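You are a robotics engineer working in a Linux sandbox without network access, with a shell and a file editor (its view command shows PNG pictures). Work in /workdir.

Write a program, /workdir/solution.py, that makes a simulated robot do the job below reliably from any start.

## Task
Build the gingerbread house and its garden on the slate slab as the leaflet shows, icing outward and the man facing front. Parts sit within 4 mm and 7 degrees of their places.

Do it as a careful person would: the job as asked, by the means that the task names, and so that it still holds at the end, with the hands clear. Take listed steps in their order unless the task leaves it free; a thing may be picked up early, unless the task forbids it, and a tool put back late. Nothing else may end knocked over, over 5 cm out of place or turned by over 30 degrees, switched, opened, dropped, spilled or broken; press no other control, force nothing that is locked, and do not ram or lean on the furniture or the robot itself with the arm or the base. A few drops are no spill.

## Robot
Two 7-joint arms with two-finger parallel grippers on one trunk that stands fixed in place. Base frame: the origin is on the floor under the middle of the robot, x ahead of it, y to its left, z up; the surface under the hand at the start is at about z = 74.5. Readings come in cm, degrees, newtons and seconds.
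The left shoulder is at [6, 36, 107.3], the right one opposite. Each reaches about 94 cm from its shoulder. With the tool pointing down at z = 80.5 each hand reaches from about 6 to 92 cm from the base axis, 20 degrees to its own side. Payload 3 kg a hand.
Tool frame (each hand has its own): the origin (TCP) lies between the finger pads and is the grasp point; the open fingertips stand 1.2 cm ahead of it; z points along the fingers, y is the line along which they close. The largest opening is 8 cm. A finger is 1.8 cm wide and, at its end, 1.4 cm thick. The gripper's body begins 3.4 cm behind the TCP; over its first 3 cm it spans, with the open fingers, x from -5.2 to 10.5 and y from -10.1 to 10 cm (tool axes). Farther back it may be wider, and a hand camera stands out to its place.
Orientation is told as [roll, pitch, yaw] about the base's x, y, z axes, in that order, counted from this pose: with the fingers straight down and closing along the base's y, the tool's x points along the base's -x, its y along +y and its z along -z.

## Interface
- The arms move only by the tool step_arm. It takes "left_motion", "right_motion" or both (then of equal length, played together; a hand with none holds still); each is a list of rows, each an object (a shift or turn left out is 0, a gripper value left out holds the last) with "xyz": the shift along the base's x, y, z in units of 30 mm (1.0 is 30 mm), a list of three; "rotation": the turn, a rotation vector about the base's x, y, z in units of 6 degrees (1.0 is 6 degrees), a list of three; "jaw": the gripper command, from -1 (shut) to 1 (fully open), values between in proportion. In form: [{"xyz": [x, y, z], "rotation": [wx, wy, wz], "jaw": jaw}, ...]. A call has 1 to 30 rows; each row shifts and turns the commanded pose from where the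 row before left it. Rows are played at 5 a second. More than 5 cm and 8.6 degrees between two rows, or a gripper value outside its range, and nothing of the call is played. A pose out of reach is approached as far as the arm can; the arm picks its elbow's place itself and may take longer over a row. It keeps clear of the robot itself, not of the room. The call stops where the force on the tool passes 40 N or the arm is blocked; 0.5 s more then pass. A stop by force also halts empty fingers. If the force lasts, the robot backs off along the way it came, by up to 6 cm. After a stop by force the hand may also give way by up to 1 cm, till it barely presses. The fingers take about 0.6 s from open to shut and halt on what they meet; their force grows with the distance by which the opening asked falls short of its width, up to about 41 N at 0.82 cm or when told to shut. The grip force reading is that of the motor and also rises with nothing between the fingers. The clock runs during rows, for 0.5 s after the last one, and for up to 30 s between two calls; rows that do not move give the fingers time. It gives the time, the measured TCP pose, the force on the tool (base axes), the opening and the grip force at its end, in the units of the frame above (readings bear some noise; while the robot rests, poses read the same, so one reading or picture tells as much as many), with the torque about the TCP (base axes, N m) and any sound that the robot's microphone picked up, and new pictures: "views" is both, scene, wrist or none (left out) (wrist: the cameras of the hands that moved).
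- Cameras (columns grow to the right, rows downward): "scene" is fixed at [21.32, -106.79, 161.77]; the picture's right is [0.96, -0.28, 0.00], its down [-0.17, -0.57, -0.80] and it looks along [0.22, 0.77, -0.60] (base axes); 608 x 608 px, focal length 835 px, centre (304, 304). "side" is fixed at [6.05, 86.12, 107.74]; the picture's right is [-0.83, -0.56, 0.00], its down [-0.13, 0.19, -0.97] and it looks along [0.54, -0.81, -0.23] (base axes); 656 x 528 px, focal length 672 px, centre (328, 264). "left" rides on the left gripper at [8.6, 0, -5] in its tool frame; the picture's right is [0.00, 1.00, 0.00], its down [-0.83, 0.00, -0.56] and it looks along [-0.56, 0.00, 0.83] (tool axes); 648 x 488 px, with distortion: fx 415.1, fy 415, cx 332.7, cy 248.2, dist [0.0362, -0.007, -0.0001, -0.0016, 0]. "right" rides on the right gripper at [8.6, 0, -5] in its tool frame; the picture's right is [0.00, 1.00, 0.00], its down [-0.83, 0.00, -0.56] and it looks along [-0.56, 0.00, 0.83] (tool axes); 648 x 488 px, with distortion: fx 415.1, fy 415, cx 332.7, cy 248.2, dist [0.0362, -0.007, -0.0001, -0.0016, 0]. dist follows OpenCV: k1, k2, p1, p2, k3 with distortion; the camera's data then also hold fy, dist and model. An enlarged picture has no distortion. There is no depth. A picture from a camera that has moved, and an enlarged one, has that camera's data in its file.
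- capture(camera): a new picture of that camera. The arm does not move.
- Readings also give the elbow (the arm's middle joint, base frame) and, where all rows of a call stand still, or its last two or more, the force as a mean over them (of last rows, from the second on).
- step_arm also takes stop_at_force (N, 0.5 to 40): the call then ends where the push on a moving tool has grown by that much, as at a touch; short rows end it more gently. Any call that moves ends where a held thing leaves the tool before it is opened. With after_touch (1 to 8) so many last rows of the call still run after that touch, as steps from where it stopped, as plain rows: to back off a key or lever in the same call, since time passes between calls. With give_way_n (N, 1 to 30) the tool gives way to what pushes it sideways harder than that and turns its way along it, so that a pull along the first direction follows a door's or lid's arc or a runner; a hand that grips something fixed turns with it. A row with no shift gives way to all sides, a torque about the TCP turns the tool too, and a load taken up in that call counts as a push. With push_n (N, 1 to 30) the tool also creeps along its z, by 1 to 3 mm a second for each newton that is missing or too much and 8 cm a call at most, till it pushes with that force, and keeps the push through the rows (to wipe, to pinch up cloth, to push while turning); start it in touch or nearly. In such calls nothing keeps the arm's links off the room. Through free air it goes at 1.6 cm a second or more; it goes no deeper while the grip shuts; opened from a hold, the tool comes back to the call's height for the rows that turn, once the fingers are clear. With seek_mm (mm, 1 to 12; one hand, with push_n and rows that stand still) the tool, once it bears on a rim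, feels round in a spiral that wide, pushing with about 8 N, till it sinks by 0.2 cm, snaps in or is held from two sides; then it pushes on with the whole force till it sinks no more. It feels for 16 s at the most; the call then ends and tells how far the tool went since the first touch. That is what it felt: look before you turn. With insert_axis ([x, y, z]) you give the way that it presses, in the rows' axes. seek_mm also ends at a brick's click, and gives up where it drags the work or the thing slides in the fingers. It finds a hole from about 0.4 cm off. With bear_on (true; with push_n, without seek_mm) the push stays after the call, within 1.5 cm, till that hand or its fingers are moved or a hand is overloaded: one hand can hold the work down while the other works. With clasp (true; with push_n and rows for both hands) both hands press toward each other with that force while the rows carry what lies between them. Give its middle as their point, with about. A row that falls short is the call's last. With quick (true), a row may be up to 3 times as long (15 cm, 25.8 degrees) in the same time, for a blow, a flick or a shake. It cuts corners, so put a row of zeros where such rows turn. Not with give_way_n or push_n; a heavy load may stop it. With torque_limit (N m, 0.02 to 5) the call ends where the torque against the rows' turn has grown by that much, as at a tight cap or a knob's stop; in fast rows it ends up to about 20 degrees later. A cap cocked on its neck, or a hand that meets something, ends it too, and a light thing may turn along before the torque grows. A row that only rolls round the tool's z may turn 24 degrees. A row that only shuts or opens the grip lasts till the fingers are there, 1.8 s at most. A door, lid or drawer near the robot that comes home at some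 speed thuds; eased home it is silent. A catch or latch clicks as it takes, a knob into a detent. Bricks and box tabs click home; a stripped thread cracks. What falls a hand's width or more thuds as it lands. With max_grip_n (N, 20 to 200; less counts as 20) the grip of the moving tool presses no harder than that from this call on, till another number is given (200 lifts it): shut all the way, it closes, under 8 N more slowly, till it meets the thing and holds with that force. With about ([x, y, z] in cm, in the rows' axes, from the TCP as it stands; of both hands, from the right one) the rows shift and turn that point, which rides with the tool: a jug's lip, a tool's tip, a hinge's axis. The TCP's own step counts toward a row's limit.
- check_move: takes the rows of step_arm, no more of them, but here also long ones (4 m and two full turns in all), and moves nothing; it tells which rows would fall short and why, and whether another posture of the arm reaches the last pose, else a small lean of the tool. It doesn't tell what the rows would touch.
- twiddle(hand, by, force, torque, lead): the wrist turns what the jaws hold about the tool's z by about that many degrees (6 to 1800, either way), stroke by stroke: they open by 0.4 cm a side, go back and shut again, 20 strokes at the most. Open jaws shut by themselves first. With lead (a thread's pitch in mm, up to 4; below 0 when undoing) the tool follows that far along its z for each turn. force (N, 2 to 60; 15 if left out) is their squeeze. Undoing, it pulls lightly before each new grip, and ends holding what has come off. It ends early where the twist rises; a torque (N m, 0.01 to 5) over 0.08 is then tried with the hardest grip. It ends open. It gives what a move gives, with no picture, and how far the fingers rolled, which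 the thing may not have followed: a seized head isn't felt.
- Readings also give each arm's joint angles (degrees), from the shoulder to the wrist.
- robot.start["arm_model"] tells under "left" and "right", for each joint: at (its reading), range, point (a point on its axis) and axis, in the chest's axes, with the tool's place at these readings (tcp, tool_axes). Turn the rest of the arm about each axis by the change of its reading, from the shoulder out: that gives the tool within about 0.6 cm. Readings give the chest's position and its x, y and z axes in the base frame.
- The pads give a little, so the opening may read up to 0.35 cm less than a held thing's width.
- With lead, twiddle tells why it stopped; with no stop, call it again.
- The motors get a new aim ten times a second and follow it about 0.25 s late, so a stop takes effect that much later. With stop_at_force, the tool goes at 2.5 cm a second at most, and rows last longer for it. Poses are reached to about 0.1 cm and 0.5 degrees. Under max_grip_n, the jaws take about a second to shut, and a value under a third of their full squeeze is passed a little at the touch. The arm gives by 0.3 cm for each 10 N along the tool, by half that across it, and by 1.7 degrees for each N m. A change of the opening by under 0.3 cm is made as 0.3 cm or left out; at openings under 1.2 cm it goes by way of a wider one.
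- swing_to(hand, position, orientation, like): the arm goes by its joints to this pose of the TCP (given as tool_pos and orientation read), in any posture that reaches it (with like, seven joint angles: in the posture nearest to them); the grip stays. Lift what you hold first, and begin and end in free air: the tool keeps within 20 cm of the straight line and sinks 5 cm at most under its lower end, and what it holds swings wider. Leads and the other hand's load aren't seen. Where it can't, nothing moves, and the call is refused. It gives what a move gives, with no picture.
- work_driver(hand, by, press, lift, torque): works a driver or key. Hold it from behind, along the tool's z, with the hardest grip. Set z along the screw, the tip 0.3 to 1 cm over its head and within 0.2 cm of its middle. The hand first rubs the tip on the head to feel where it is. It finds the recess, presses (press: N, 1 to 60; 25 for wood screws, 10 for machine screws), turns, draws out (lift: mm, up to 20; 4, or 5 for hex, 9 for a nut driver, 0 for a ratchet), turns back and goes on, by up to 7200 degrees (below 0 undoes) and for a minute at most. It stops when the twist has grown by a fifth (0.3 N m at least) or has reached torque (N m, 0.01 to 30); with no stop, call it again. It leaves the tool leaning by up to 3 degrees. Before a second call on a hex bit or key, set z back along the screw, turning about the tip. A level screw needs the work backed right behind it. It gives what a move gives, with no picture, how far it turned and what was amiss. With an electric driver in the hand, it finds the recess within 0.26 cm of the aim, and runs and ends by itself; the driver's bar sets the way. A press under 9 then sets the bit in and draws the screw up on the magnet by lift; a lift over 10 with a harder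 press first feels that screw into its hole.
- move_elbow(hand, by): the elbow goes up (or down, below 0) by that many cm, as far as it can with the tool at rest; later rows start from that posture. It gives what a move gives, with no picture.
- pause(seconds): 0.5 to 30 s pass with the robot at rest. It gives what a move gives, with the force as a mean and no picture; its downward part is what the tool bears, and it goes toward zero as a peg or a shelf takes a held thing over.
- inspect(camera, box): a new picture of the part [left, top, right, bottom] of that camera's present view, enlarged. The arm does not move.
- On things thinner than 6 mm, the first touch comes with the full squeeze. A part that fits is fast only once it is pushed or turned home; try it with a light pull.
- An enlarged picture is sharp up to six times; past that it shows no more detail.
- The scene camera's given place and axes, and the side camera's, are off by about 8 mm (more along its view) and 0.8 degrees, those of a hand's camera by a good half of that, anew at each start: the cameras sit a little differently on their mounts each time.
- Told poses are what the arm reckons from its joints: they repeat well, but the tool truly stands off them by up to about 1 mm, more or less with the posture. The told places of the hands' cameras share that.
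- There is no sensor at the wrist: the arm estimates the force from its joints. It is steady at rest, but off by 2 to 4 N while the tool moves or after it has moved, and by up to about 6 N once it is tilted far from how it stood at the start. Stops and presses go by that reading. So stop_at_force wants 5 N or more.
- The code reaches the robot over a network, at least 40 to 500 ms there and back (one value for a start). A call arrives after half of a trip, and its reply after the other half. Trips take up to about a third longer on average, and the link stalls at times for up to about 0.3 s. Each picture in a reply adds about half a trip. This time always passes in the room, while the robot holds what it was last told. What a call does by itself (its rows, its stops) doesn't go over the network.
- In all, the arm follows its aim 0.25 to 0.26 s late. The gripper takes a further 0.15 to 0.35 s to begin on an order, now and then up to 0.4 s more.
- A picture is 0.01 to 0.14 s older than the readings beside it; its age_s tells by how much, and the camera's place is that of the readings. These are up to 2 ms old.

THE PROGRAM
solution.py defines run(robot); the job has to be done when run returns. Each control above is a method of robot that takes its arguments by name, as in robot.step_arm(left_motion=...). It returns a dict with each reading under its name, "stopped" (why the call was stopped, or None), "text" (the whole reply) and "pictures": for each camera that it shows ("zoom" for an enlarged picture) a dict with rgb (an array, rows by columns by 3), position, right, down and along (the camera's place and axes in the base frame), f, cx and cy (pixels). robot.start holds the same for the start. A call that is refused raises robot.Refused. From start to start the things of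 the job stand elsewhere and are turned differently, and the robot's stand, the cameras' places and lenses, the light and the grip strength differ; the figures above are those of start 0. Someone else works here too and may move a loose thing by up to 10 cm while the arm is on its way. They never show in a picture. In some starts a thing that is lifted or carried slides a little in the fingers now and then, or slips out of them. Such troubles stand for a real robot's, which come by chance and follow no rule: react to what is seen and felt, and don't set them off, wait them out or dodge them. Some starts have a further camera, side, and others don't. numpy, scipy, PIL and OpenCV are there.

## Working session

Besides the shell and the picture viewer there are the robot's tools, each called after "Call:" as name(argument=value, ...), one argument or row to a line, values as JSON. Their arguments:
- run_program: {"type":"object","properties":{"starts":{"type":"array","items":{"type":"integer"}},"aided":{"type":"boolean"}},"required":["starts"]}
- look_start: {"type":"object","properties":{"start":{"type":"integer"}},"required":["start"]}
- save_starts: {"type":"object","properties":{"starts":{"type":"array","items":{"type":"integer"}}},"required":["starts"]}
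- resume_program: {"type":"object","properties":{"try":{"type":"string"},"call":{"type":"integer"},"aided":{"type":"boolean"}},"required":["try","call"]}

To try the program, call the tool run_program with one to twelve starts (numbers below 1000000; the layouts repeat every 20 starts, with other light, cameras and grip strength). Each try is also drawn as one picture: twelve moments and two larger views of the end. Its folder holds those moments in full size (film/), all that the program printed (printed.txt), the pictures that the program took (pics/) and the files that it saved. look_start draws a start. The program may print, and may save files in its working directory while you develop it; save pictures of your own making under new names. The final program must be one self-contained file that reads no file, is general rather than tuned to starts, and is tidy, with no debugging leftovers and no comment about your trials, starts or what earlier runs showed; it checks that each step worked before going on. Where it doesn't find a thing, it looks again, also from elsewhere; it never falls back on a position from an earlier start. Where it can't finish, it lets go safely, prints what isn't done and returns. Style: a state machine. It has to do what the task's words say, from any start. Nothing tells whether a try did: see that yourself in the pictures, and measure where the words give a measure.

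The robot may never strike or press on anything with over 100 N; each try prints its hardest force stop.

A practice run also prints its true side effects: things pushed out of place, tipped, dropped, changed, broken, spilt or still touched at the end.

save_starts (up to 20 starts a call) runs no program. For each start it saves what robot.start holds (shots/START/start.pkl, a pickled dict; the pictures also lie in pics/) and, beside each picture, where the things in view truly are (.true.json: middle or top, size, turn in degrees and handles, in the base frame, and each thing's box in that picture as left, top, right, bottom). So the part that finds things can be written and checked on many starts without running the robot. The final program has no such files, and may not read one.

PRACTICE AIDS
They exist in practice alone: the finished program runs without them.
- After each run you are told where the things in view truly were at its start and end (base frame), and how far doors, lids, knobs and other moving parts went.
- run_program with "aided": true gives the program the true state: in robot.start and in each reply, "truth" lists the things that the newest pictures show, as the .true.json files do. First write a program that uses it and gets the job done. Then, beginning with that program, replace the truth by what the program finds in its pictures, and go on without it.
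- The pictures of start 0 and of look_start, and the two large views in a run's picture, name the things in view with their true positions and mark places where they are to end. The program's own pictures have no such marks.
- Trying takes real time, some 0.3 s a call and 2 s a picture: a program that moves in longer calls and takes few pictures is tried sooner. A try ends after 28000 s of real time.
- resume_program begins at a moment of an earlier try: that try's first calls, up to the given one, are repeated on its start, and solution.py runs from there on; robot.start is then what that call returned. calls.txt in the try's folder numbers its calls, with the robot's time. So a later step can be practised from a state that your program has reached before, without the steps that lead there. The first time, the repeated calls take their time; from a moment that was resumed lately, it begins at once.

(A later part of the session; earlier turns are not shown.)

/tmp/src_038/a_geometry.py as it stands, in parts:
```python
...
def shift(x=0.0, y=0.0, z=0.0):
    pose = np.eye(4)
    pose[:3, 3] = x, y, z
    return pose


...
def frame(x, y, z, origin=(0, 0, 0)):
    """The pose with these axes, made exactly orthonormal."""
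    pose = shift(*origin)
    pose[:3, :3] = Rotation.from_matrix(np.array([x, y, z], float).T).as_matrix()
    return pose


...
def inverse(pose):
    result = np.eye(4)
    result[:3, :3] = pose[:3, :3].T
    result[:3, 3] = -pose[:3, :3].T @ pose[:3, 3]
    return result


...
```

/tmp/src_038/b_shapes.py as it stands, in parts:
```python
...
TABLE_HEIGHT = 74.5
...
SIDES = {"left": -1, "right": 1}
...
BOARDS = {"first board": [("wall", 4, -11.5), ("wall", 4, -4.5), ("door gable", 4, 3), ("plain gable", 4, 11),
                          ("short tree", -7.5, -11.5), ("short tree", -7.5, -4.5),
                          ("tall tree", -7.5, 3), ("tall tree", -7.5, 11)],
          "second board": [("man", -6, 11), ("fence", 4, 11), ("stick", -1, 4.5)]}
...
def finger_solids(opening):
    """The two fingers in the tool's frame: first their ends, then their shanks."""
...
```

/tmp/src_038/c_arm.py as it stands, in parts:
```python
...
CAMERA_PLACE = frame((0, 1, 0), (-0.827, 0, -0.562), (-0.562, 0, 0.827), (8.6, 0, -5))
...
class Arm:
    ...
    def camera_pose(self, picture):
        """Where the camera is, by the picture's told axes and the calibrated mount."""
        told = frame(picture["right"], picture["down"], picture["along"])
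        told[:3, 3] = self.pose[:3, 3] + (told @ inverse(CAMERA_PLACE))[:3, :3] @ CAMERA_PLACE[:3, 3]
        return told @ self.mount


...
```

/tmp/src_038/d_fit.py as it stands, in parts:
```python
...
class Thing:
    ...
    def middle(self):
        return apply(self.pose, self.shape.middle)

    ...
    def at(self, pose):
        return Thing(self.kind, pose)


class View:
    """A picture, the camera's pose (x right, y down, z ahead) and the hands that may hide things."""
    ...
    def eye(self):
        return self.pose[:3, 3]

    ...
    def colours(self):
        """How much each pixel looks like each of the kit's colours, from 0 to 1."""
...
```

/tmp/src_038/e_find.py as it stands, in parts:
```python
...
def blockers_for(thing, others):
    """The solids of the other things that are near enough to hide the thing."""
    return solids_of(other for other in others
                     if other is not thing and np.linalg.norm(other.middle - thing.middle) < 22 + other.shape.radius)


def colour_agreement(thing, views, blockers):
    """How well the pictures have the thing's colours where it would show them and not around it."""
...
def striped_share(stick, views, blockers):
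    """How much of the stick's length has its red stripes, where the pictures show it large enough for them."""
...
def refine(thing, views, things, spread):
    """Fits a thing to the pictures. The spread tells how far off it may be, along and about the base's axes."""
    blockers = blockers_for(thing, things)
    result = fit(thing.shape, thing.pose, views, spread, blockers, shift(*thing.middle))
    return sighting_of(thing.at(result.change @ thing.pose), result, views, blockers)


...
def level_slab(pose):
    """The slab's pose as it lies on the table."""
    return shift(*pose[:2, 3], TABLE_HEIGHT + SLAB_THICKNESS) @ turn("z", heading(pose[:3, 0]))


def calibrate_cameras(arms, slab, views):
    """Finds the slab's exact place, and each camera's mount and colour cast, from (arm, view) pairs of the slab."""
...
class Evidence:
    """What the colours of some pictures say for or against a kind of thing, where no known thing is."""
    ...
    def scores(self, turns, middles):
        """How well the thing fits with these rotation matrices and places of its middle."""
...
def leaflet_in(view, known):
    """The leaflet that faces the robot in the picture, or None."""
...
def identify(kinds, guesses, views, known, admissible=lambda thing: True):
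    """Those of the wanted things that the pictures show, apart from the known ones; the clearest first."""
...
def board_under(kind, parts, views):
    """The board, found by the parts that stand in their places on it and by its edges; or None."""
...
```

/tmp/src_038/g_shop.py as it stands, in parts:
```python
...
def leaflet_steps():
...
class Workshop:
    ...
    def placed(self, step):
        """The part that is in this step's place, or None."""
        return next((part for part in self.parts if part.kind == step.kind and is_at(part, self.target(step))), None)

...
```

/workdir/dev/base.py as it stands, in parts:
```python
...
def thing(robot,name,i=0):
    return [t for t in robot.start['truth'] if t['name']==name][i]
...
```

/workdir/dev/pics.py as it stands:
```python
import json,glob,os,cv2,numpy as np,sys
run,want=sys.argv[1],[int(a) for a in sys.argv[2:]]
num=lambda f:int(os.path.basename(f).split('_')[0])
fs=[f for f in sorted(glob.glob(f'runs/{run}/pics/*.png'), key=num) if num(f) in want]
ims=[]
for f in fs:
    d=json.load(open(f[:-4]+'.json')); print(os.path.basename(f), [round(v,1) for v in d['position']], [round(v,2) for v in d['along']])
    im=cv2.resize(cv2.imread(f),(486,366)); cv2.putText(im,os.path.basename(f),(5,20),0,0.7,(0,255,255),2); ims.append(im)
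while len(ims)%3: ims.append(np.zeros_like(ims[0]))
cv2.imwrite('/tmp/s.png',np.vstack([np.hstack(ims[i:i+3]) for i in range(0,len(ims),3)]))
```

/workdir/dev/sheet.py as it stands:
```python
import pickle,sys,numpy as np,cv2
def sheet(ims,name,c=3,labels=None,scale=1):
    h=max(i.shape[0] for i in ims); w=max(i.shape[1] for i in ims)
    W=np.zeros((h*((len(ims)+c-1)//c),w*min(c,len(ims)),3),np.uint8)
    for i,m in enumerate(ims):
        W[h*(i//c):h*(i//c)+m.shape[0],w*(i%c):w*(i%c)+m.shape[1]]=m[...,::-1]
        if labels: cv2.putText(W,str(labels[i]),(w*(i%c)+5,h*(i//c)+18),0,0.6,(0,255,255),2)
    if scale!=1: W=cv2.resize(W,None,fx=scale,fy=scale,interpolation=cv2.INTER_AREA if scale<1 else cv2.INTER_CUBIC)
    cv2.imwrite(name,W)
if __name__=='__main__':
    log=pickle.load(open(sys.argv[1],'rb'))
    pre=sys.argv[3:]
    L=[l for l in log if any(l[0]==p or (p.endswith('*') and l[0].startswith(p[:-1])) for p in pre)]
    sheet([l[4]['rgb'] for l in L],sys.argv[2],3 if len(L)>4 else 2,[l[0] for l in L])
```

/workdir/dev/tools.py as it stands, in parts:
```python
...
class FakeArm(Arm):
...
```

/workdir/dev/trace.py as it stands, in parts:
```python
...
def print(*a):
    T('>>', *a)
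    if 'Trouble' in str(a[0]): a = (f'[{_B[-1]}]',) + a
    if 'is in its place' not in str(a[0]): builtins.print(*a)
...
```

View /workdir/runs/038_start513/film.png

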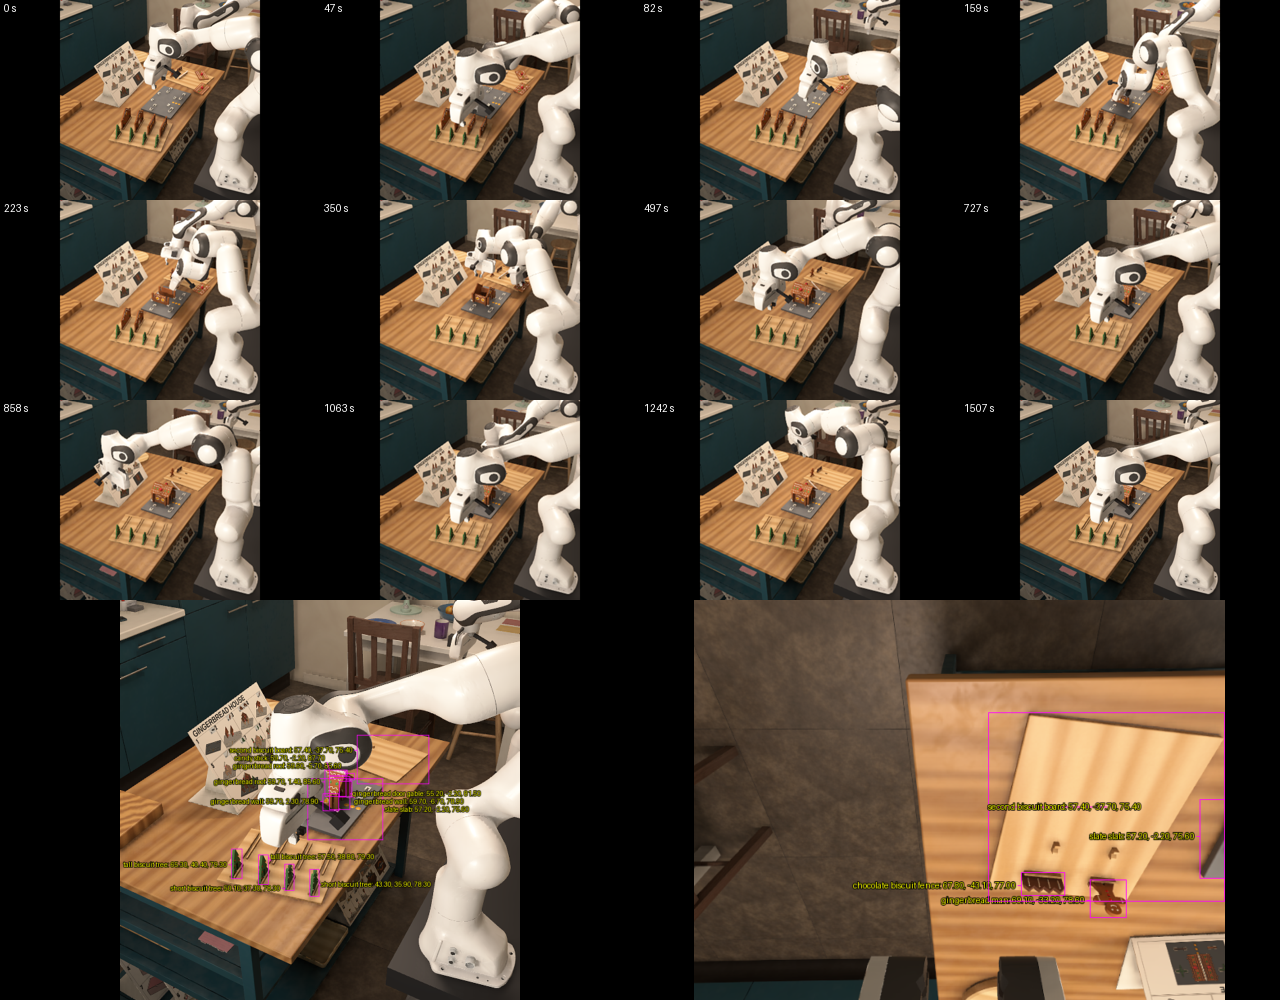

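```bash
cd /workdir; cat src/d_fit.py; cat dev/tools.py
```

```text
# ---------------------------------------------------------------- fitting shapes to pictures

@dataclass(eq=False)
class Thing:
    kind: str
    pose: np.ndarray

    @property
    def shape(self):
        return SHAPES[self.kind]

    @property
    def middle(self):
        return apply(self.pose, self.shape.middle)

    def solids(self):
        return [(solid, self.pose) for solid in self.shape.solids]

    def at(self, pose):
        return Thing(self.kind, pose)


class View:
    """A picture, the camera's pose (x right, y down, z ahead) and the hands that may hide things."""

    def __init__(self, picture, pose, hands, cast):
        self.rgb = picture["rgb"].astype(np.float32)
        self.pose, self.hands, self.cast = pose, hands, cast
        self.focal = np.array([picture["f"], picture.get("fy", picture["f"])])
        self.centre = np.array([picture["cx"], picture["cy"]]) - 0.5
        self.distortion = picture.get("dist", np.zeros(5))
        self.size = np.array(self.rgb.shape[1::-1])
        self.blurs = {}

    @property
    def eye(self):
        return self.pose[:3, 3]

    def project(self, points):
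        local = (points - self.eye) @ self.pose[:3, :3]
        x, y = np.moveaxis(local[..., :2] / np.maximum(local[..., 2:], 1e-3), -1, 0)
        k1, k2, p1, p2, _ = self.distortion
        r2 = np.minimum(x * x + y * y, 2.0)
        radial = 1 + k1 * r2 + k2 * r2 * r2
        x, y = (x * radial + 2 * p1 * x * y + p2 * (r2 + 2 * x * x),
                y * radial + 2 * p2 * x * y + p1 * (r2 + 2 * y * y))
        return np.stack([x, y], -1) * self.focal + self.centre

    def contains(self, pixels, border=3):
        return ((pixels > border) & (pixels < self.size - 1 - border)).all(-1)

    def shows(self, points, blockers, margin=0.15):
        """Which points are in the picture and not behind a hand or one of the blockers."""
        shown = self.contains(self.project(points))
        for solid, pose in self.hands + blockers:
            if shown.any():
                to_own = inverse(pose)
                shown[shown] = ~solid.hides(apply(to_own, points[shown]), apply(to_own, self.eye), margin)
        return shown

    def sample(self, pixels, blur):
        if blur not in self.blurs:
            self.blurs[blur] = cv2.GaussianBlur(self.rgb, (0, 0), blur)
        return cv2.remap(self.blurs[blur], pixels.astype(np.float32), None, cv2.INTER_LINEAR,
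                         borderMode=cv2.BORDER_REPLICATE)

    def lookup(self, image, points):
        pixels = np.clip(self.project(points) + 0.5, 0, self.size - 1).astype(int)
        return image[pixels[..., 1], pixels[..., 0]]

    def cover(self, solids):
        """A mask of the picture where these solids are."""
        mask = np.zeros(self.size[::-1], np.uint8)
        for solid, pose in solids:
            corners = apply(pose, solid.corners)
            if ((corners - self.eye) @ self.pose[:3, 2]).min() > 1:
                low, high = np.split(self.project(corners).round().astype(np.int32), 2)
                sides = np.stack([low, high, np.roll(high, 1, 0), np.roll(low, 1, 0)], 1)
                for polygon in [low, high, *sides]:
                    cv2.fillPoly(mask, [polygon], 1)
        return cv2.dilate(mask, None) > 0

    @cached_property
    def tint(self):
        """For each pixel, the logarithms of red over green and of green over blue."""
        return -np.diff(np.log(cv2.GaussianBlur(self.rgb, (0, 0), 0.6) + 6), axis=2)

    @cached_property
    def scale(self):
        """Pixels for each cm at the table."""
        return self.focal[0] * max(-self.pose[2, 2], 0.5) / (self.eye[2] - TABLE_HEIGHT)

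    @cached_property
    def colours(self):
        """How much each pixel looks like each of the kit's colours, from 0 to 1."""
        def ramp(values, none, full):
            return np.clip((values - none) / (full - none), 0, 1).astype(np.float32)

        red, yellow = np.moveaxis(self.tint - self.cast, 2, 0)
        blue = cv2.GaussianBlur(self.rgb[..., 2], (0, 0), 0.6) + 10
        around = cv2.morphologyEx(blue, cv2.MORPH_OPEN, disc(0.9 * self.scale))
        speck = cv2.morphologyEx(red.astype(np.float32), cv2.MORPH_TOPHAT, disc(0.45 * self.scale))
        overexposed = ramp(self.rgb[..., 0], 235, 250)
        maps = {"brown": ramp(red - yellow / 2, 0.12, 0.18) * ramp(red, 0.26, 0.36),
                "green": ramp(red, 0.05, -0.12) * ramp(yellow, 0.15, 0.3),
                "red": np.maximum(ramp(red - yellow / 2, 0.38, 0.55), ramp(speck, 0.25, 0.45)),
                "yellow": ramp(yellow - red, 0.22, 0.38) * np.maximum(ramp(red, -0.05, 0.05), overexposed),
                "grey": ramp(np.hypot(red, yellow), 0.17, 0.1) * ramp(blue, 40, 60),
                "white": ramp(blue / around, 1.15, 1.45) * ramp(yellow, 0.5, 0.3)}
        maps["paper"] = cv2.morphologyEx(maps["grey"], cv2.MORPH_CLOSE, np.ones((15, 15)))
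        maps["bare"] = 1 - cv2.dilate(np.maximum(maps["white"], maps["yellow"]), disc(0.1 * self.scale))
        return maps


def disc(radius):
    return cv2.getStructuringElement(cv2.MORPH_ELLIPSE, (2 * round(radius) + 1,) * 2)


def visible_edges(shape, pose, view, blockers):
    """Indices of the shape's edge points that the view shows, with a weight and a side for each."""
    eye = apply(inverse(pose), view.eye)
    point, way, a, b = shape.edges.transpose(1, 0, 2)
    sight = unit(eye - point)
    facing_a, facing_b = (sight * a).sum(1), (sight * b).sum(1)
    outline = np.where(shape.painted, facing_a > 0.3, facing_a * facing_b < 0)
    crease = ~shape.painted & (np.minimum(facing_a, facing_b) > 0.15) & ((a * b).sum(1) < 0.6)
    chosen = np.flatnonzero((outline | crease) & (np.abs((sight * way).sum(1)) < 0.93))
    outward = np.where(shape.painted[:, None], b, unit(a + b))
    lifted = point + 0.04 * np.where(shape.painted[:, None], a, outward)
    chosen = chosen[view.contains(view.project(apply(pose, point[chosen])))]
    for solid in shape.solids:
        chosen = chosen[~solid.hides(lifted[chosen], eye, 0.01)]
    chosen = chosen[view.shows(apply(pose, (lifted + 0.3 * sight)[chosen]), blockers)]
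    return chosen, outline[chosen], outward[chosen]


@dataclass
class Matches:
    """For each edge point of a shape, the strongest edges of a picture near it."""
    slopes: np.ndarray
    offsets: np.ndarray
    strengths: np.ndarray
    weights: np.ndarray
    noise: np.ndarray


def match_edges(shape, pose, view, blockers, pivot, spread, slack):
    """Searches across each visible edge, as far as the spread of the pose may have moved it."""
    chosen, outline, outward = visible_edges(shape, pose, view, blockers)
    if len(chosen) < 4:
        return None
    points = apply(pose, shape.edges[chosen, 0])
    ways, outward = shape.edges[chosen, 1] @ pose[:3, :3].T, outward @ pose[:3, :3].T
    across = unit(np.cross(ways, points - view.eye))
    across *= np.sign((across * outward).sum(1) + 1e-9)[:, None]
    pixels = view.project(points)
    along = unit(view.project(points + 0.01 * ways) - pixels)
    normal = along @ np.array([[0, 1], [-1, 0]])
    scale = ((view.project(points + 0.01 * across) - pixels) * normal).sum(1) * 100
    normal, scale = normal * np.sign(scale)[:, None], np.abs(scale)

    own = across @ pivot[:3, :3]
    slopes = np.c_[own, np.radians(np.cross(apply(inverse(pivot), points), own))]
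    reach = np.median(scale * (2.5 * np.linalg.norm(slopes * spread, axis=1) + slack)) + 3
    step = 0.7 * 2 ** int(np.clip(np.log2(max(reach / 28, np.median(scale) / 60, 1)) + 0.5, 0, 3))
    ticks = step * np.arange(-int(reach / step) - 2, int(reach / step) + 3)
    lines = pixels[:, None] + ticks[:, None] * normal[:, None]
    profile = np.mean([view.sample(lines + k * step * along[:, None], step) for k in (-1.7, 0, 1.7)], axis=0)
    change = profile[:, 2:] - profile[:, :-2]
    steepness = np.linalg.norm(change, axis=2)
    before, peak, after = steepness[:, :-2], steepness[:, 1:-1], steepness[:, 2:]
    offsets = ticks[2:-2] + step * (before - after) / np.minimum(2 * (before - 2 * peak + after), -1e-9)
    contrast = peak / (profile[:, 2:-2].mean(2) + 40)
    strengths = ((peak >= before) & (peak > after)) * contrast ** 2 / (contrast ** 2 + 0.07 ** 2)
    unexpected = (change[:, 1:-1].sum(2) > 0) == shape.brighter[chosen, None]
    strengths *= np.where(unexpected & outline[:, None], 0.45, 1.0)
    best = np.argsort(-strengths, axis=1)[:, :2 + int(min(len(ticks) / 10, 5))]
    breadth = shape.girth[chosen] * scale * (np.abs((across * outward).sum(1)) + 0.01)
    return Matches(slopes, np.take_along_axis(offsets, best, 1) / scale[:, None],
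                   np.take_along_axis(strengths, best, 1),
                   np.where(outline, 1.0, 0.3) * np.minimum(breadth / 2.5, 1), np.hypot(0.025, 0.8 / scale))


@dataclass
class Fit:
    change: np.ndarray
    support: float = 0.0
    seen: float = 0.0


def settle(matches, steps, so_far, spread, widths):
    """Draws each of the trial steps to the nearest strong edges; gives the best and its support."""
    for width in widths:
        width = np.hypot(width, matches.noise)
        misses = matches.offsets - (steps @ matches.slopes.T)[..., None]
        likeness = matches.strengths * np.exp(-0.5 * (misses / width[:, None]) ** 2)
        nearest = likeness.argmax(2)[..., None]
        likeness, misses = (np.take_along_axis(a, nearest, 2)[..., 0] for a in (likeness, misses))
        weights = matches.weights * likeness / (likeness + 0.15) / width ** 2 / 3
        normal = np.einsum("mn,ni,nj->mij", weights, matches.slopes, matches.slopes, optimize=True)
        pull = (weights * misses) @ matches.slopes - (steps + so_far) / spread ** 2
        steps = steps + np.linalg.solve(normal + np.diag(spread ** -2.0), pull[..., None])[..., 0]
    score = np.log(likeness + 0.15) @ matches.weights / 3 - 0.5 * (((steps + so_far) / spread) ** 2).sum(1)
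    best = score.argmax()
    return steps[best], np.average(likeness[best], weights=matches.weights)


def fit(shape, pose, views, spread, blockers, pivot):
    """The small change of the pose after which the shape's edges agree best with the pictures.

    The spread tells how far off the pose may be, along and about the axes of the pivot.
    """
    spread = np.array(spread, float)
    trials = np.random.default_rng(0).normal(size=(100, 6)) * spread
    rounds = [(1.0, 0.1, trials, [0.2, 0.2, 0.14, 0.1, 0.07, 0.05, 0.05]),
              (0.2, 0.15, trials[:12] * 0.2, [0.1, 0.07, 0.05, 0.03, 0.02]),
              (0.0, 0.1, trials[:1] * 0, [0.04, 0.02, 0.01, 0, 0, 0.03])]
    so_far, result = np.zeros(6), Fit(np.eye(4))
    for share, slack, steps, widths in rounds:
        found = [match_edges(shape, result.change @ pose, view, blockers, pivot, share * spread, slack)
                 for view in views]
        found = [m for m in found if m]
        if not found:
            return Fit(np.eye(4))
        count = min(m.offsets.shape[1] for m in found)
        thinning = 1 + sum(len(m.noise) for m in found) * len(steps) // 30000
        matches = Matches(*(np.concatenate(parts)[::thinning] for parts in zip(
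            *[(m.slopes, m.offsets[:, :count], m.strengths[:, :count], m.weights, m.noise) for m in found])))
        step, support = settle(matches, np.r_[[np.zeros(6)], steps[1:]], so_far, spread, widths)
        so_far = so_far + step
        result = Fit(pivot @ twist(so_far) @ inverse(pivot), support, matches.weights.sum())
    return result
from lib import *
import time
NAMES={'slate slab':'slab','gingerbread wall':'wall','gingerbread door gable':'door gable','gingerbread plain gable':'plain gable','short biscuit tree':'short tree','tall biscuit tree':'tall tree','gingerbread roof':'roof','gingerbread man':'man','chocolate biscuit fence':'fence','candy stick':'stick'}
def true_things(truth):
    out=[]
    for t in truth:
        k=NAMES.get(t['name'])
        if not k: continue
        z={'slab':75.9,'stick':t['centre'][2]}.get(k,75.3)
        out.append(Thing(k,shift(*t['centre'][:2],z)@turn('z',t['yaw']+(90 if k=='stick' else 0)*0)))
    return out
class FakeArm(Arm):
    def __init__(s,pose,opening,mount=np.eye(4)): s.pose,s.opening,s.mount=pose,opening,mount
def view_of(l,mount=np.eye(4),cast=np.array([.08,.07])):
    arms={s:FakeArm(l['poses'][s],l['openings'][s],mount) for s in l['poses']}
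    own=arms[l['side']]
    hands=[(s,own.pose) for s in finger_solids(round(own.opening,2))]+[x for s,a in arms.items() if a is not own for x in a.solids()]
    return View(l['pic'],own.camera_pose(l['pic']),hands,cast)
def overlay(view,things,k=1,others=True):
    im=cv2.resize(view.rgb.astype('u1'),None,fx=k,fy=k,interpolation=cv2.INTER_CUBIC)
    for t in things:
        bl=[s for o in things if o is not t and o.kind!='slab' for s in o.solids()] if others else []
        c,o,_=visible_edges(t.shape,t.pose,view,bl)
        for p,oo in zip((view.project(apply(t.pose,t.shape.edges[c,0]))+.5)*k-.5,o):
            cv2.circle(im,tuple(np.round(p*16).astype(int)),14 if k<2 else 20,(0,255,255) if oo else (255,0,255),-1,cv2.LINE_AA,4)
    return im
def crop(im,view,thing,k=1,pad=15):
    p=view.project(apply(thing.pose,thing.shape.skin))*k
    a=np.maximum(p.min(0)-pad,0).astype(int); b=(p.max(0)+pad).astype(int)
    return im[a[1]:b[1],a[0]:b[0]]
def old_log(path):
    out={}
    for l in pickle.load(open(path,'rb')):
        def P(p,R): T=np.eye(4); T[:3,:3]=R; T[:3,3]=p; return T
        o='left' if l[1]=='right' else 'right'
        d=dict(tag=l[0],side=l[1],pic=l[4],poses={l[1]:P(l[2],l[3])},openings={l[1]:8.0})
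        if len(l)>5: d['poses'][o]=P(l[5],l[6]); d['openings']={'left':l[7],'right':l[8]}
        out[l[0]]=d
    return out
def start_data(i):
    s=pickle.load(open(f'/workdir/shots/{i}/start.pkl','rb')); T={}
    for f in sorted(glob.glob(f'/workdir/shots/{i}/pics/*.true.json')):
        for t in json.load(open(f))['things']: T.setdefault((t['name'],tuple(t['centre'])),t)
    class R: start=s
    arms={k:Arm(R,k) for k in SIDES}
    L=[dict(tag='start',side=k,pic=s['pictures'][k],poses={k:a.pose for k,a in arms.items()},openings={k:8.0 for k in arms}) for k in arms]
    return s,list(T.values()),L
PAL={'brown':(200,100,20),'green':(0,220,0),'red':(255,0,0),'yellow':(255,255,0),'grey':(80,80,120),'white':(255,255,255)}
def classes(v):
    im=np.zeros(v.rgb.shape)
    for k in('grey','brown','green','yellow','red','white'):
        a=v.colours[k][...,None]; im=im*(1-a)+a*PAL[k]
    return im.astype('u1')
class Try:
    def __init__(s,name):
        s.dir=glob.glob(f'/workdir/runs/{name}*')[0]; s.log=pickle.load(open(s.dir+'/log.pkl','rb'))
        s.files=[f for f in sorted(glob.glob(s.dir+'/pics/*.png'),key=lambda f:int(f.split('/')[-1].split('_')[0])) if not f.split('/')[-1].startswith('000_')]
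        s.files=s.files[len(s.files)-len(s.log['views']):]
    def view(s,i,pose=None):
        d=s.log['views'][i]; rgb=cv2.imread(s.files[i])[...,::-1]
        pic=dict(rgb=rgb,f=d['focal'][0],fy=d['focal'][1],cx=d['centre'][0]+.5,cy=d['centre'][1]+.5,dist=d['dist'])
        o='left' if d['side']=='right' else 'right'
        hands=[(x,d['poses'][d['side']]) for x in finger_solids(round(d['openings'][d['side']],2))]+FakeArm(d['poses'][o],d['openings'][o]).solids()
        v=View(pic,d['pose'] if pose is None else pose,hands,d['cast']); v.index=i; return v
    def fit(s,n):
        f=s.log['fits'][n]; return f,[s.view(i,p) for i,p in f['views']],[Thing(k,p) for k,p in f['others']]
    def show(s,n,k=1):
        f,V,O=s.fit(n); T=[Thing(f['kind'],f['result'])] if 'kind' in f else [Thing(*x) for x in f['found']]
        ims=[]
        for v in V:
            im=cv2.resize(v.rgb.astype('u1'),None,fx=k,fy=k,interpolation=cv2.INTER_CUBIC)
            for t in T:
                c,o,_=visible_edges(t.shape,t.pose,v,blockers_for(t,O))
                for p,oo in zip((v.project(apply(t.pose,t.shape.edges[c,0]))+.5)*k-.5,o):
                    cv2.circle(im,tuple(np.round(p*16).astype(int)),16,(0,255,255) if oo else (255,0,255),-1,cv2.LINE_AA,4)
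            ims.append(im)
        return ims
    def builder(s,call,name):
        st=pickle.load(open(f"/workdir/shots/{int(s.dir.split('start')[-1].split('_')[0])%20}/start.pkl",'rb'))
        class R: start=st
        B=Builder(R); S=[x for x in s.log['states'] if x['call']==call and x['name']==name][0]
        B.slab=Thing('slab',S['slab']); B.parts=[Thing(*x) for x in S['parts']]; B.fixtures=[Thing(*x) for x in S['fixtures'] if 'rails' not in x[0]]
        if len(B.fixtures)==1:
            k=[i for i,f in enumerate(s.log['fits']) if len(f.get('kinds',[]))==13][0]; f=s.log['fits'][k]
            B.fixtures+=[board_under(b,[Thing(*x) for x in f['found']],[]) for b in BOARDS]
        v=[d for d in s.log['views'] if d['call']<=call][-1]
        for a,d in zip(B.arms,S['arms']):
            a.mount,a.cast,a.aim=d['mount'],d['cast'],d['aim']; a.pose=d.get('pose',a.aim)
            a.joints=d['joints'] if 'joints' in d else a.chain.follow(a.aim,v['joints'][a.side]); a.opening=d.get('opening',v['openings'][a.side])
            if d.get('held') is not None: a.held=B.parts[d['held']]; a.in_hand=d['in_hand']
        B.step=B.steps[S['step']] if S.get('step') is not None else next((x for x in B.steps if not B.placed(x)),None)
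        if S.get('part') is not None: B.part=B.parts[S['part']]
        return B
def arms_of(start):
    st=pickle.load(open(f"/workdir/shots/{start%20}/start.pkl",'rb'))
    class R: start=st
    return [Arm(R,k) for k in SIDES]
def planner_of(R,n):
    p=R.log['plans'][n]
    return Planner(arms_of(int(R.dir.split('start')[-1].split('_')[0])),Thing(*p['part']),p['goal'],p['rise'],[Thing(*x) for x in p['others']],[])
```

```bash
cd /workdir; grep -n -i -B1 -A12 "def stick\|\"stick\"" src/b_shapes.py | head -80; sed -n '/^class Shape/,/^def [a-z_]*(.*):$/p' src/b_shapes.py | head -80; python3 dev/pics.py 038_start513 354 355 358 361 362 363 364 365 366 367 368 369 370 371 372 373 374 375 376 377 378 379 380 381 382 383
```

```text
169-
170:def stick():
171-    """y runs along the stick's axis."""
172-    return Shape([Prism(arc(0, 0, 0.5, count=20), -6.5, 6.5, FACING, "white")], step=0.5)
173-
174-
175-def clips(place, start, end):
176-    """The pair of U-shaped clips that holds a part's foot."""
177-    def profile(inner):
178-        return [(inner, 0), (inner + 0.5, 0), (inner + 0.5, 0.71), (inner + 0.42, CLIP_HEIGHT),
179-                (inner + 0.22, CLIP_HEIGHT), (inner, 0.5)]
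180-
181-    bars = []
182-    for flip in (0, 180):
--
222-    for kind, x, y in layout:
223:        if kind == "stick":
224-            solids += [Prism(rectangle(end - 0.4, end + 0.4, -0.9, 0.9), 0, 1.0, shift(x, y)) for end in (-4.5, 4.5)]
225-        else:
226-            half = min(PLATES[kind].box[1, 0], 6.2) - 0.7
227-            solids += [Prism(rectangle(-half, half, side, side + 0.4), 0, 0.8, shift(x, y)) for side in (-0.8, 0.4)]
228-    return Shape(solids, step=0.5)
229-
230-
231-PLATES = {"wall": wall(), "door gable": gable(True), "plain gable": gable(False), "short tree": tree(False),
232-          "tall tree": tree(True), "man": man(), "fence": fence()}
233-BOARDS = {"first board": [("wall", 4, -11.5), ("wall", 4, -4.5), ("door gable", 4, 3), ("plain gable", 4, 11),
234-                          ("short tree", -7.5, -11.5), ("short tree", -7.5, -4.5),
235-                          ("tall tree", -7.5, 3), ("tall tree", -7.5, 11)],
236:          "second board": [("man", -6, 11), ("fence", 4, 11), ("stick", -1, 4.5)]}
237-SUPPORTS = ["slab", *BOARDS]
238:SHAPES = {"slab": slab(), "leaflet": leaflet(), "leaflet zone": leaflet_zone(), "roof": roof(), "stick": stick(),
239-          **PLATES, **{kind: board(layout) for kind, layout in BOARDS.items()}}
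240-
241-
242-@lru_cache(maxsize=None)
243-def finger_solids(opening):
244-    """The two fingers in the tool's frame: first their ends, then their shanks."""
245-    y = opening / 2
246-    end = mirrored([(0.89, -0.65), (0.89, 0.9), (0.5, 1.2)])
247-    shank = [(y + 1.5, -0.6), (y + 2.65, -2.5), (y + 2.65, -3.5), (y + 1.2, -3.5), (y + 1.2, -2.3), (y + 0.6, -0.6)]
248-    return ([Prism(end, y, y + 1.45, turn("z", side) @ FACING) for side in (0, 180)]
249-            + [Prism(shank, -0.95, 0.95, turn("z", side) @ FACING) for side in (90, -90)])
250-
class Shape:
    """Solids and marks of one kind of thing, sampled for fitting and for clearance checks."""

    def __init__(self, solids, marks=(), step=0.35):
        self.solids, self.colour = solids, solids[0].colour
        pieces = [(s.edges(step), s.colour, np.inf) for s in solids] + [(m.edges, m.colour, m.radius) for m in marks]
        self.edges = np.concatenate([edges for edges, _, _ in pieces])
        self.girth = np.concatenate([[radius] * len(edges) for edges, _, radius in pieces])
        self.brighter = np.concatenate([[colour in PALE] * len(edges) for edges, colour, _ in pieces])
        self.painted = np.isfinite(self.girth)
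        faces = [s.faces(1.7 * step) for s in solids]
        self.skin = np.concatenate([self.edges[~self.painted, 0]] + [f[:, 0] for f in faces])
        self.box = np.array([self.skin.min(0), self.skin.max(0)])
        self.middle = self.box.mean(0)
        self.radius = np.linalg.norm(self.box[1] - self.middle)
        point, _, a, b = solids[0].edges(1.2).transpose(1, 0, 2)
        halo = point + 0.9 * unit(a + b)
        self.halo = halo[self.distance(halo) > 0.55]

        self.spots = {}
        for solid, spots in zip(solids, faces):
            for decoration in marks:
                distances = np.linalg.norm(spots[:, None, 0] - decoration.spots[:, 0], axis=2)
                spots = spots[distances.min(1) > min(decoration.radius, 0.4) + 0.2]
            self.add_spots(solid.colour, spots)
        for decoration in marks:
            self.add_spots(decoration.colour, decoration.spots)

    def add_spots(self, colour, spots):
        self.spots[colour] = np.concatenate([self.spots.get(colour, spots[:0]), spots])

    def with_bare_back(self):
        """Notes that the face behind the icing has none."""
        iced = np.concatenate([spots for colour, spots in self.spots.items() if colour in PALE])
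        self.add_spots("bare", np.stack([iced[:, 0] - (THICKNESS + 0.08) * iced[:, 1], -iced[:, 1]], 1))
        return self

    def distance(self, points):
        return np.min([solid.distance(points) for solid in self.solids], axis=0)


def biscuit(half, colour, marks):
363_right.png [41.0, -19.9, 111.4] [0.57, -0.0, -0.82]
365_right.png [71.9, -41.5, 111.4] [-0.2, 0.54, -0.82]
368_right.png [64.0, -4.2, 115.4] [0.0, -0.39, -0.92]
371_right.png [50.8, -38.8, 111.3] [0.33, 0.47, -0.82]
375_left.png [51.3, 28.2, 99.5] [0.57, 0.0, -0.82]
376_zoom.png [51.2, 28.2, 99.5] [0.57, 0.0, -0.82]
378_left.png [66.2, 35.4, 103.7] [0.04, -0.25, -0.97]
379_zoom.png [66.2, 35.4, 103.7] [0.04, -0.25, -0.97]
```

View /tmp/s.png

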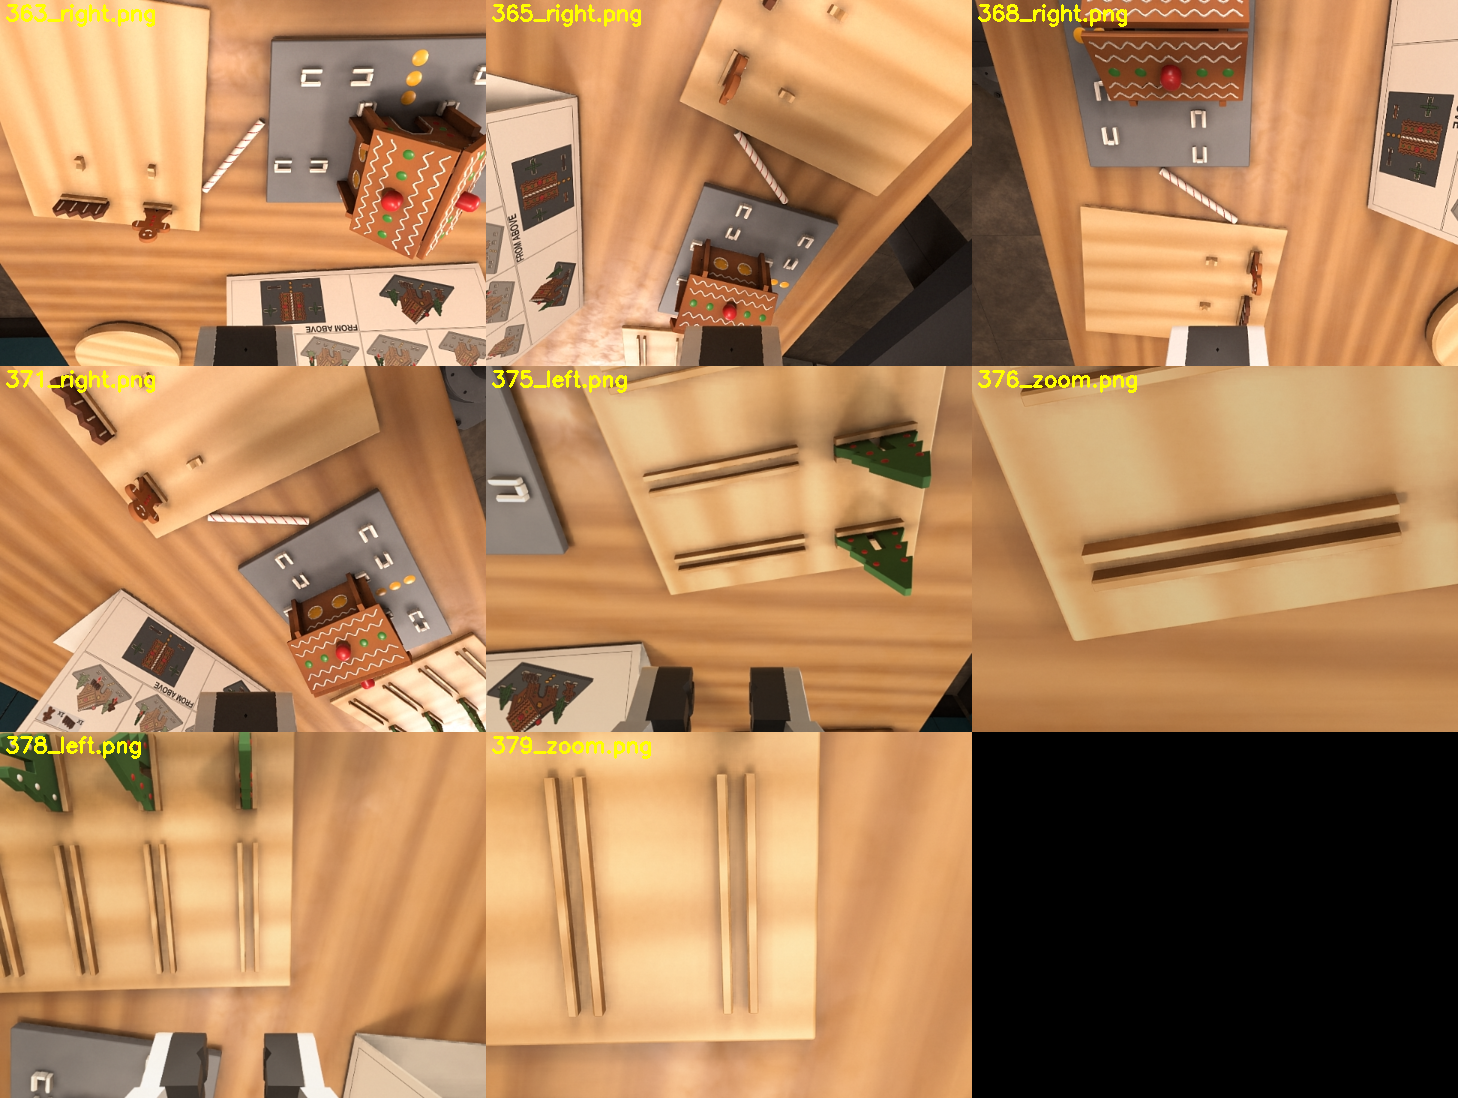

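```bash
cd /workdir; export PYTHONPATH=dev:/tmp:$PYTHONPATH; cat dev/lib.py; cat runs/038_start513/pics/363_right.json; echo; cat > dev/plain.py <<'E'
# Rebuilds views and knowledge of an untraced run from its pictures
from tools import *
import os
num=lambda f:int(os.path.basename(f).split('_')[0])
class Plain:
    def __init__(s,name):
        s.name=name; s.dir=f'/workdir/runs/{name}'
        s.files={num(f):f for f in glob.glob(s.dir+'/pics/*.png') if num(f)>0}; s.order=sorted(s.files)
        s.arms=[FakeArm(np.eye(4),3.0) for k in SIDES]
        for a,k in zip(s.arms,SIDES): a.side=k; a.cast=np.array([.08,.07])
        cache=f'/tmp/plain_{name}.pkl'
        if not os.path.exists(cache):
            first=s.order[0]
            slab=identify(['slab'],laid_out,[s.view(first,8)],[])[0]; s.slab=slab.at(level_slab(slab.pose))
            def aim(n):
                v=s.view(n,8); return v.eye+v.pose[:3,2]*(TABLE_HEIGHT+1-v.eye[2])/v.pose[2,2]
            cal=[]
            for n in s.order[1:]:
                if np.linalg.norm((aim(n)-s.slab.middle)[:2])>3: break
                cal.append(n)
            calibrate_cameras(s.arms,s.slab,[(s.arm(n),s.view(n,8)) for n in cal])
            rest=[n for n in s.order if n>cal[-1]]
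            zoom=next(i for i,n in enumerate(rest) if 'zoom' in s.files[n])
            lv=[n for n in rest[:zoom-1] if s.view(n).pose[2,2]>-0.62]; sv=[n for n in rest[:zoom-1] if n not in lv][:4]
            fixtures=[next(filter(None,(leaflet_in(s.view(n,8),[s.slab]) for n in lv)),Thing('leaflet zone',shift(*s.slab.pose[:3,3])))]
            V=[s.view(n,8) for n in sv]
            parts=sorted(identify([x.kind for x in leaflet_steps()],laid_out,V,[s.slab]+fixtures),key=lambda p:p.middle[0])
            fixtures+=list(filter(None,(board_under(b,parts,V) for b in BOARDS)))
            pickle.dump(dict(arms=[(a.mount,a.cast) for a in s.arms],slab=s.slab.pose,fixtures=[(t.kind,t.pose) for t in fixtures],parts=[(t.kind,t.pose) for t in parts],survey=sv),open(cache,'wb'))
        D=pickle.load(open(cache,'rb'))
        for a,(m,c) in zip(s.arms,D['arms']): a.mount,a.cast=m,c
        s.slab=Thing('slab',D['slab']); s.fixtures=[Thing(*x) for x in D['fixtures']]; s.parts=[Thing(*x) for x in D['parts']]; s.survey=D['survey']
    def arm(s,n):
        f=s.files[n]
        if 'zoom' in f: f=s.files[s.order[s.order.index(n)-1]]
        return s.arms['right' in os.path.basename(f)]
    def view(s,n,opening=3.0):
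        f=s.files[n]; d=json.load(open(f[:-4]+'.json')); d['rgb']=cv2.imread(f)[...,::-1]; a=s.arm(n)
        a.pose=frame(d['right'],d['down'],d['along'],d['position'])@inverse(CAMERA_PLACE)
        v=View(d,a.camera_pose(d),[(x,a.pose) for x in finger_solids(opening)],a.cast); v.index=n; return v
    def known(s,done,lost=()):
        """Things after so many steps, without the lost kinds."""
        parts=list(s.parts); placed=[]
        for st in leaflet_steps()[:done]:
            p=next(p for p in parts if p.kind==st.kind); parts.remove(p); placed.append(Thing(st.kind,s.slab.pose@st.place))
        return [s.slab]+s.fixtures+[p for p in placed+parts if p.kind not in lost]
    def anchored(s,ns,known,opening=3.0):
        V=[s.view(n,opening) for n in ns]
        for v in V:
            S=refine(s.slab,[v],known,(0.12,0.12,0.12,0.1,0.1,0.15))
            if S.confirmed: v.pose=s.slab.pose@inverse(S.thing.pose)@v.pose
        return V
E
cat > /tmp/t1.py <<'E'
from plain import *
R=Plain('038_start513'); print(R.slab.middle,[(p.kind,p.middle.round(1)) for p in R.parts+R.fixtures])
K=R.known(6,['stick']); V=R.anchored([363,365,368,371],K,0.0)
E=Evidence('stick',V,K)
for name,g in (('laid',laid_out),('tumbled',tumbled)):
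    for pose,spread in g(E):
        t=Thing('stick',pose); S=refine(t,V,K,spread); b=blockers_for(S.thing,K)
        print(name,t.middle.round(1),pose[:3,1].round(2),'score %.1f'%E.scores(pose[:3,:3],t.middle[None])[0],'->',S.thing.middle.round(1),'merit %.2f seen %.0f col %.2f stripes %.2f'%(S.merit,S.seen,colour_agreement(S.thing,V,b),striped_share(S.thing,V,b)))
sheet([np.uint8(255*np.dstack([v.colours['white']]*3)) for v in V]+[np.uint8(255*np.dstack([m['white']+0.4]*3).clip(0,1)) for m in E.maps],'/tmp/s.png',4,list('12345678'),0.6)
E
python3 /tmp/t1.py
```

```text
import glob,sys,pickle,json
sys.path.insert(0,'/workdir/dev')
from sheet import sheet
for _f in sorted(glob.glob('/workdir/src/*.py')): exec(compile(open(_f).read(),_f,'exec'))
np.set_printoptions(precision=2,suppress=True,linewidth=160)
def untwist(pose):
    return np.r_[pose[:3, 3], Rotation.from_matrix(pose[:3, :3]).as_rotvec(degrees=True)]


{"position": [41.03, -19.89, 111.37], "right": [0.0019, 1.0, 0.0003], "down": [0.8186, -0.0017, 0.5744], "along": [0.5744, -0.0009, -0.8186], "f": 415.1, "cx": 332.7, "cy": 248.2, "fy": 415.0, "dist": [0.0362, -0.007, -0.0001, -0.0016, 0], "model": "radial", "age_s": 0.056}
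[57.19 -2.16 75.6 ] [('roof', array([ 42.8, -27.2,  76.2])), ('short tree', array([43.3, 36.1, 78.3])), ('wall', array([45.6, 24.7, 78.3])), ('roof', array([ 50. , -44.7,  76.3])), ('short tree', array([50.1, 37.4, 78.3])), ('wall', array([52.4, 26.1, 78.3])), ('tall tree', array([57.5, 38.9, 79.3])), ('door gable', array([59.8, 27.6, 80.9])), ('stick', array([ 62.1, -37.2,  76.5])), ('tall tree', array([65.4, 40.5, 79.3])), ('plain gable', array([67.6, 29.2, 80.9])), ('fence', array([ 67.8, -43. ,  76.9])), ('man', array([ 69.1, -33.2,  78.7])), ('leaflet', array([90.4, -2.4, 88.2])), ('first board', array([56. , 30.9, 75.3])), ('second board', array([ 57.4, -37.6,  75.4]))]
laid [ 59.4 -21.6  76.6] [ 0.81 -0.59  0.  ] score 3.2 -> [ 59.  -21.4  76.5] merit 0.23 seen 490 col 0.76 stripes 0.71
laid [ 61.8 -23.4  76.6] [ 0.81 -0.59  0.  ] score 3.1 -> [ 61.3 -22.7  75.1] merit 0.71 seen 464 col 0.99 stripes 1.00
laid [ 63.  -24.6  76.6] [ 0.81 -0.59  0.  ] score 2.8 -> [ 63.2 -24.6  76.5] merit 0.20 seen 494 col 0.76 stripes 0.66
laid [67.2 28.8 76.6] [ 0.16 -0.99  0.  ] score 2.7 -> [67.1 29.8 76.6] merit 0.65 seen 205 col 0.87 stripes 1.00
laid [67.8 25.2 76.6] [ 0.16 -0.99  0.  ] score 2.6 -> [67.8 26.1 76.6] merit 0.57 seen 242 col 0.84 stripes 1.00
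laid [67.8 25.2 76.6] [-0.16  0.99  0.  ] score 2.3 -> [67.8 26.1 76.6] merit 0.57 seen 242 col 0.85 stripes 1.00
laid [67.2 28.8 76.6] [-0.16  0.99  0.  ] score 2.3 -> [67.1 29.8 76.6] merit 0.64 seen 205 col 0.86 stripes 1.00
laid [68.4 23.4 76.6] [ 0.16 -0.99  0.  ] score 2.3 -> [68.2 24.  76.5] merit 0.46 seen 246 col 0.82 stripes 1.00
tumbled [ 63.1 -24.5  76. ] [ 0.77 -0.63  0.12] score 4.4 -> [ 63.6 -24.2  75.1] merit 0.51 seen 412 col 0.88 stripes 0.84
tumbled [66.9 27.5 77. ] [-0.09  0.97 -0.22] score 2.9 -> [67.  27.5 77.1] merit 0.52 seen 134 col 0.83 stripes 1.00
tumbled [69.1 16.7 79.1] [-0.04 -0.8   0.59] score 2.7 -> [69.2 16.7 79. ] merit 0.18 seen 24 col 0.70 stripes 1.00
tumbled [66.8 -1.2 81.1] [-0.06 -0.23  0.97] score 2.5 -> [66.3 -1.2 81. ] merit 0.19 seen 93 col 0.68 stripes 1.00
tumbled [68.9 16.5 79.6] [-0.17  0.98  0.09] score 2.5 -> [68.7 16.4 80.1] merit 0.29 seen 250 col 0.78 stripes 1.00
tumbled [67.3 23.8 79.1] [ 0.08 -0.96  0.28] score 2.4 -> [67.  23.9 77.9] merit 0.39 seen 148 col 0.70 stripes 1.00
tumbled [52.1 21.1 78.6] [-0.06  0.96 -0.26] score 2.2 -> [52.  21.  78.5] merit 0.49 seen 22 col 0.96 stripes 1.00
tumbled [58.8 19.9 79.6] [-0.07 -0.95  0.29] score 2.2 -> [58.6 19.9 79.5] merit 0.37 seen 20 col 0.92 stripes 1.00
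tumbled [47.   9.4 82.7] [ 0.14 -0.95  0.28] score 2.2 -> [46.8  9.4 82.8] merit 0.29 seen 16 col 0.98 stripes 1.00
tumbled [58.5 24.3 78.6] [ 0.11 -0.99  0.13] score 2.2 -> [58.8 24.2 78.6] merit 0.59 seen 46 col 0.94 stripes 1.00
```

```bash
cd /workdir; export PYTHONPATH=dev:/tmp:$PYTHONPATH; python3 - <<'E'
import json,glob,os,numpy as np
num=lambda f:int(os.path.basename(f).split('_')[0])
for run,lo,hi in (('038_start511',655,1200),):
    for f in sorted(glob.glob(f'runs/{run}/pics/*.json'), key=num):
        if lo<num(f)<hi:
            d=json.load(open(f)); print(' ',os.path.basename(f)[:-5].replace('_right','R').replace('_left','L').replace('_zoom','z'), *([] if 'zoom' in f else [[round(v) for v in d['position']]]),end=';')
E
echo; sed -n 595,632p runs/038_start511/calls.txt | tr '\n' ';'
```

```text
  657R [50, -2, 91];  658L [74, 27, 96];  659z;  663R [46, -39, 95];  664z;  668R [62, -38, 89];  672R [61, -38, 85];  685R [43, -33, 111];  688R [74, -55, 111];  691R [72, -18, 115];  694R [53, -52, 111];  700L [86, 15, 101];  701z;  704L [53, 29, 96];  705z;  708L [71, 22, 105];  709z;  719L [47, 15, 111];  721L [70, -1, 115];  724L [78, 36, 111];  726L [57, -4, 111];  734R [48, -22, 107];  735z;  737R [34, -15, 103];  738z;  745L [45, 10, 92];  746z;  754R [27, -15, 111];  757R [58, -36, 111];  760R [50, 1, 115];  764R [36, -33, 111];  767R [76, -46, 99];  768z;  771R [59, -32, 87];  778R [45, -32, 111];  781R [75, -54, 111];  784R [73, -18, 115];  788R [54, -51, 111];  793L [30, 30, 111];  797L [58, 16, 115];  800L [60, 52, 111];  803L [39, 12, 111];  809R [38, -33, 111];  812R [68, -54, 111];  815R [66, -18, 115];  818R [48, -52, 111];  821L [54, 34, 104];  822z;  824L [37, 27, 100];  825z;  832R [61, 13, 100];  833z;  841L [53, 36, 87];  846L [30, 27, 111];  849L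 [59, 13, 115];  852L [61, 49, 111];  855L [40, 8, 111];  858L [74, 25, 110];  859z;  861L [66, 39, 110];  862z;  864L [81, 46, 114];  865z;  873L [59, 39, 111];  876L [82, 16, 111];  879L [82, 55, 115];  882L [69, 20, 111];  891R [34, -1, 111];  893R [64, -23, 111];  896R [71, 16, 111];  899R [43, -20, 111];  901R [51, -37, 99];  902z;  906R [64, -24, 86];  913R [43, -31, 111];  916R [73, -53, 111];  919R [66, -8, 111];  922R [52, -50, 111];  924R [74, -45, 99];  925z;  928R [57, -31, 87];  935R [43, -31, 111];  938R [73, -53, 111];  942R [66, -8, 111];  945R [52, -50, 111];  950R [29, -57, 95];  951z;  956R [51, -78, 101];  957z;  960R [74, -73, 95];  961z;  968R [31, -57, 111];  971R [62, -78, 111];  974R [62, -35, 111];  977R [41, -76, 111];  983R [42, -9, 105];  984z;  986R [58, -13, 101];  987z;  996L [34, 8, 101];  997z;  1007R [23, -2, 111];  1009R [54, -24, 111];  1012R [55, 24, 107];  1015R [33, -21, 111];  1018R [48, -34, 99];  1019z;  1023R [67, -43, 86];  1026R [67, -43, 82];  1039R [49, 3, 94];  1040L [75, 23, 103];  1041z;  1046L [57, 16, 104];  1049L [53, 15, 102];  1071L [53, -10, 91];  1072R [75, -19, 91];  1073z;  1078L [53, -10, 88];  1079R [75, -19, 91];  1080z;  1083L [49, -11, 91];  1084R [75, -19, 91];  1085z;  1093R [34, -1, 111];  1095R [64, -23, 111];  1098R [71, 16, 111];  1101R [43, -20, 111];
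595 910.0 s swing_to;596 911.6 s swing_to;597 911.7 s capture;598 911.8 s inspect;599 923.7 s step_arm;600 925.3 s swing_to;601 926.9 s swing_to;602 927.0 s capture;603 928.0 s step_arm;604 930.4 s step_arm;605 930.5 s capture;606 932.5 s step_arm;607 934.4 s step_arm;608 935.6 s step_arm;609 937.2 s swing_to;610 940.8 s pause;611 944.4 s pause;612 946.0 s swing_to;613 948.2 s swing_to;614 950.4 s swing_to;615 952.6 s swing_to;616 954.5 s step_arm;617 956.3 s swing_to;618 956.4 s capture;619 958.8 s swing_to;620 961.1 s swing_to;621 961.2 s capture;622 964.9 s swing_to;623 968.4 s swing_to;624 968.5 s capture;625 971.5 s swing_to;626 974.4 s swing_to;627 974.5 s capture;628 993.5 s swing_to;629 995.0 s swing_to;630 996.6 s swing_to;631 999.0 s swing_to;632 999.1 s capture;
```

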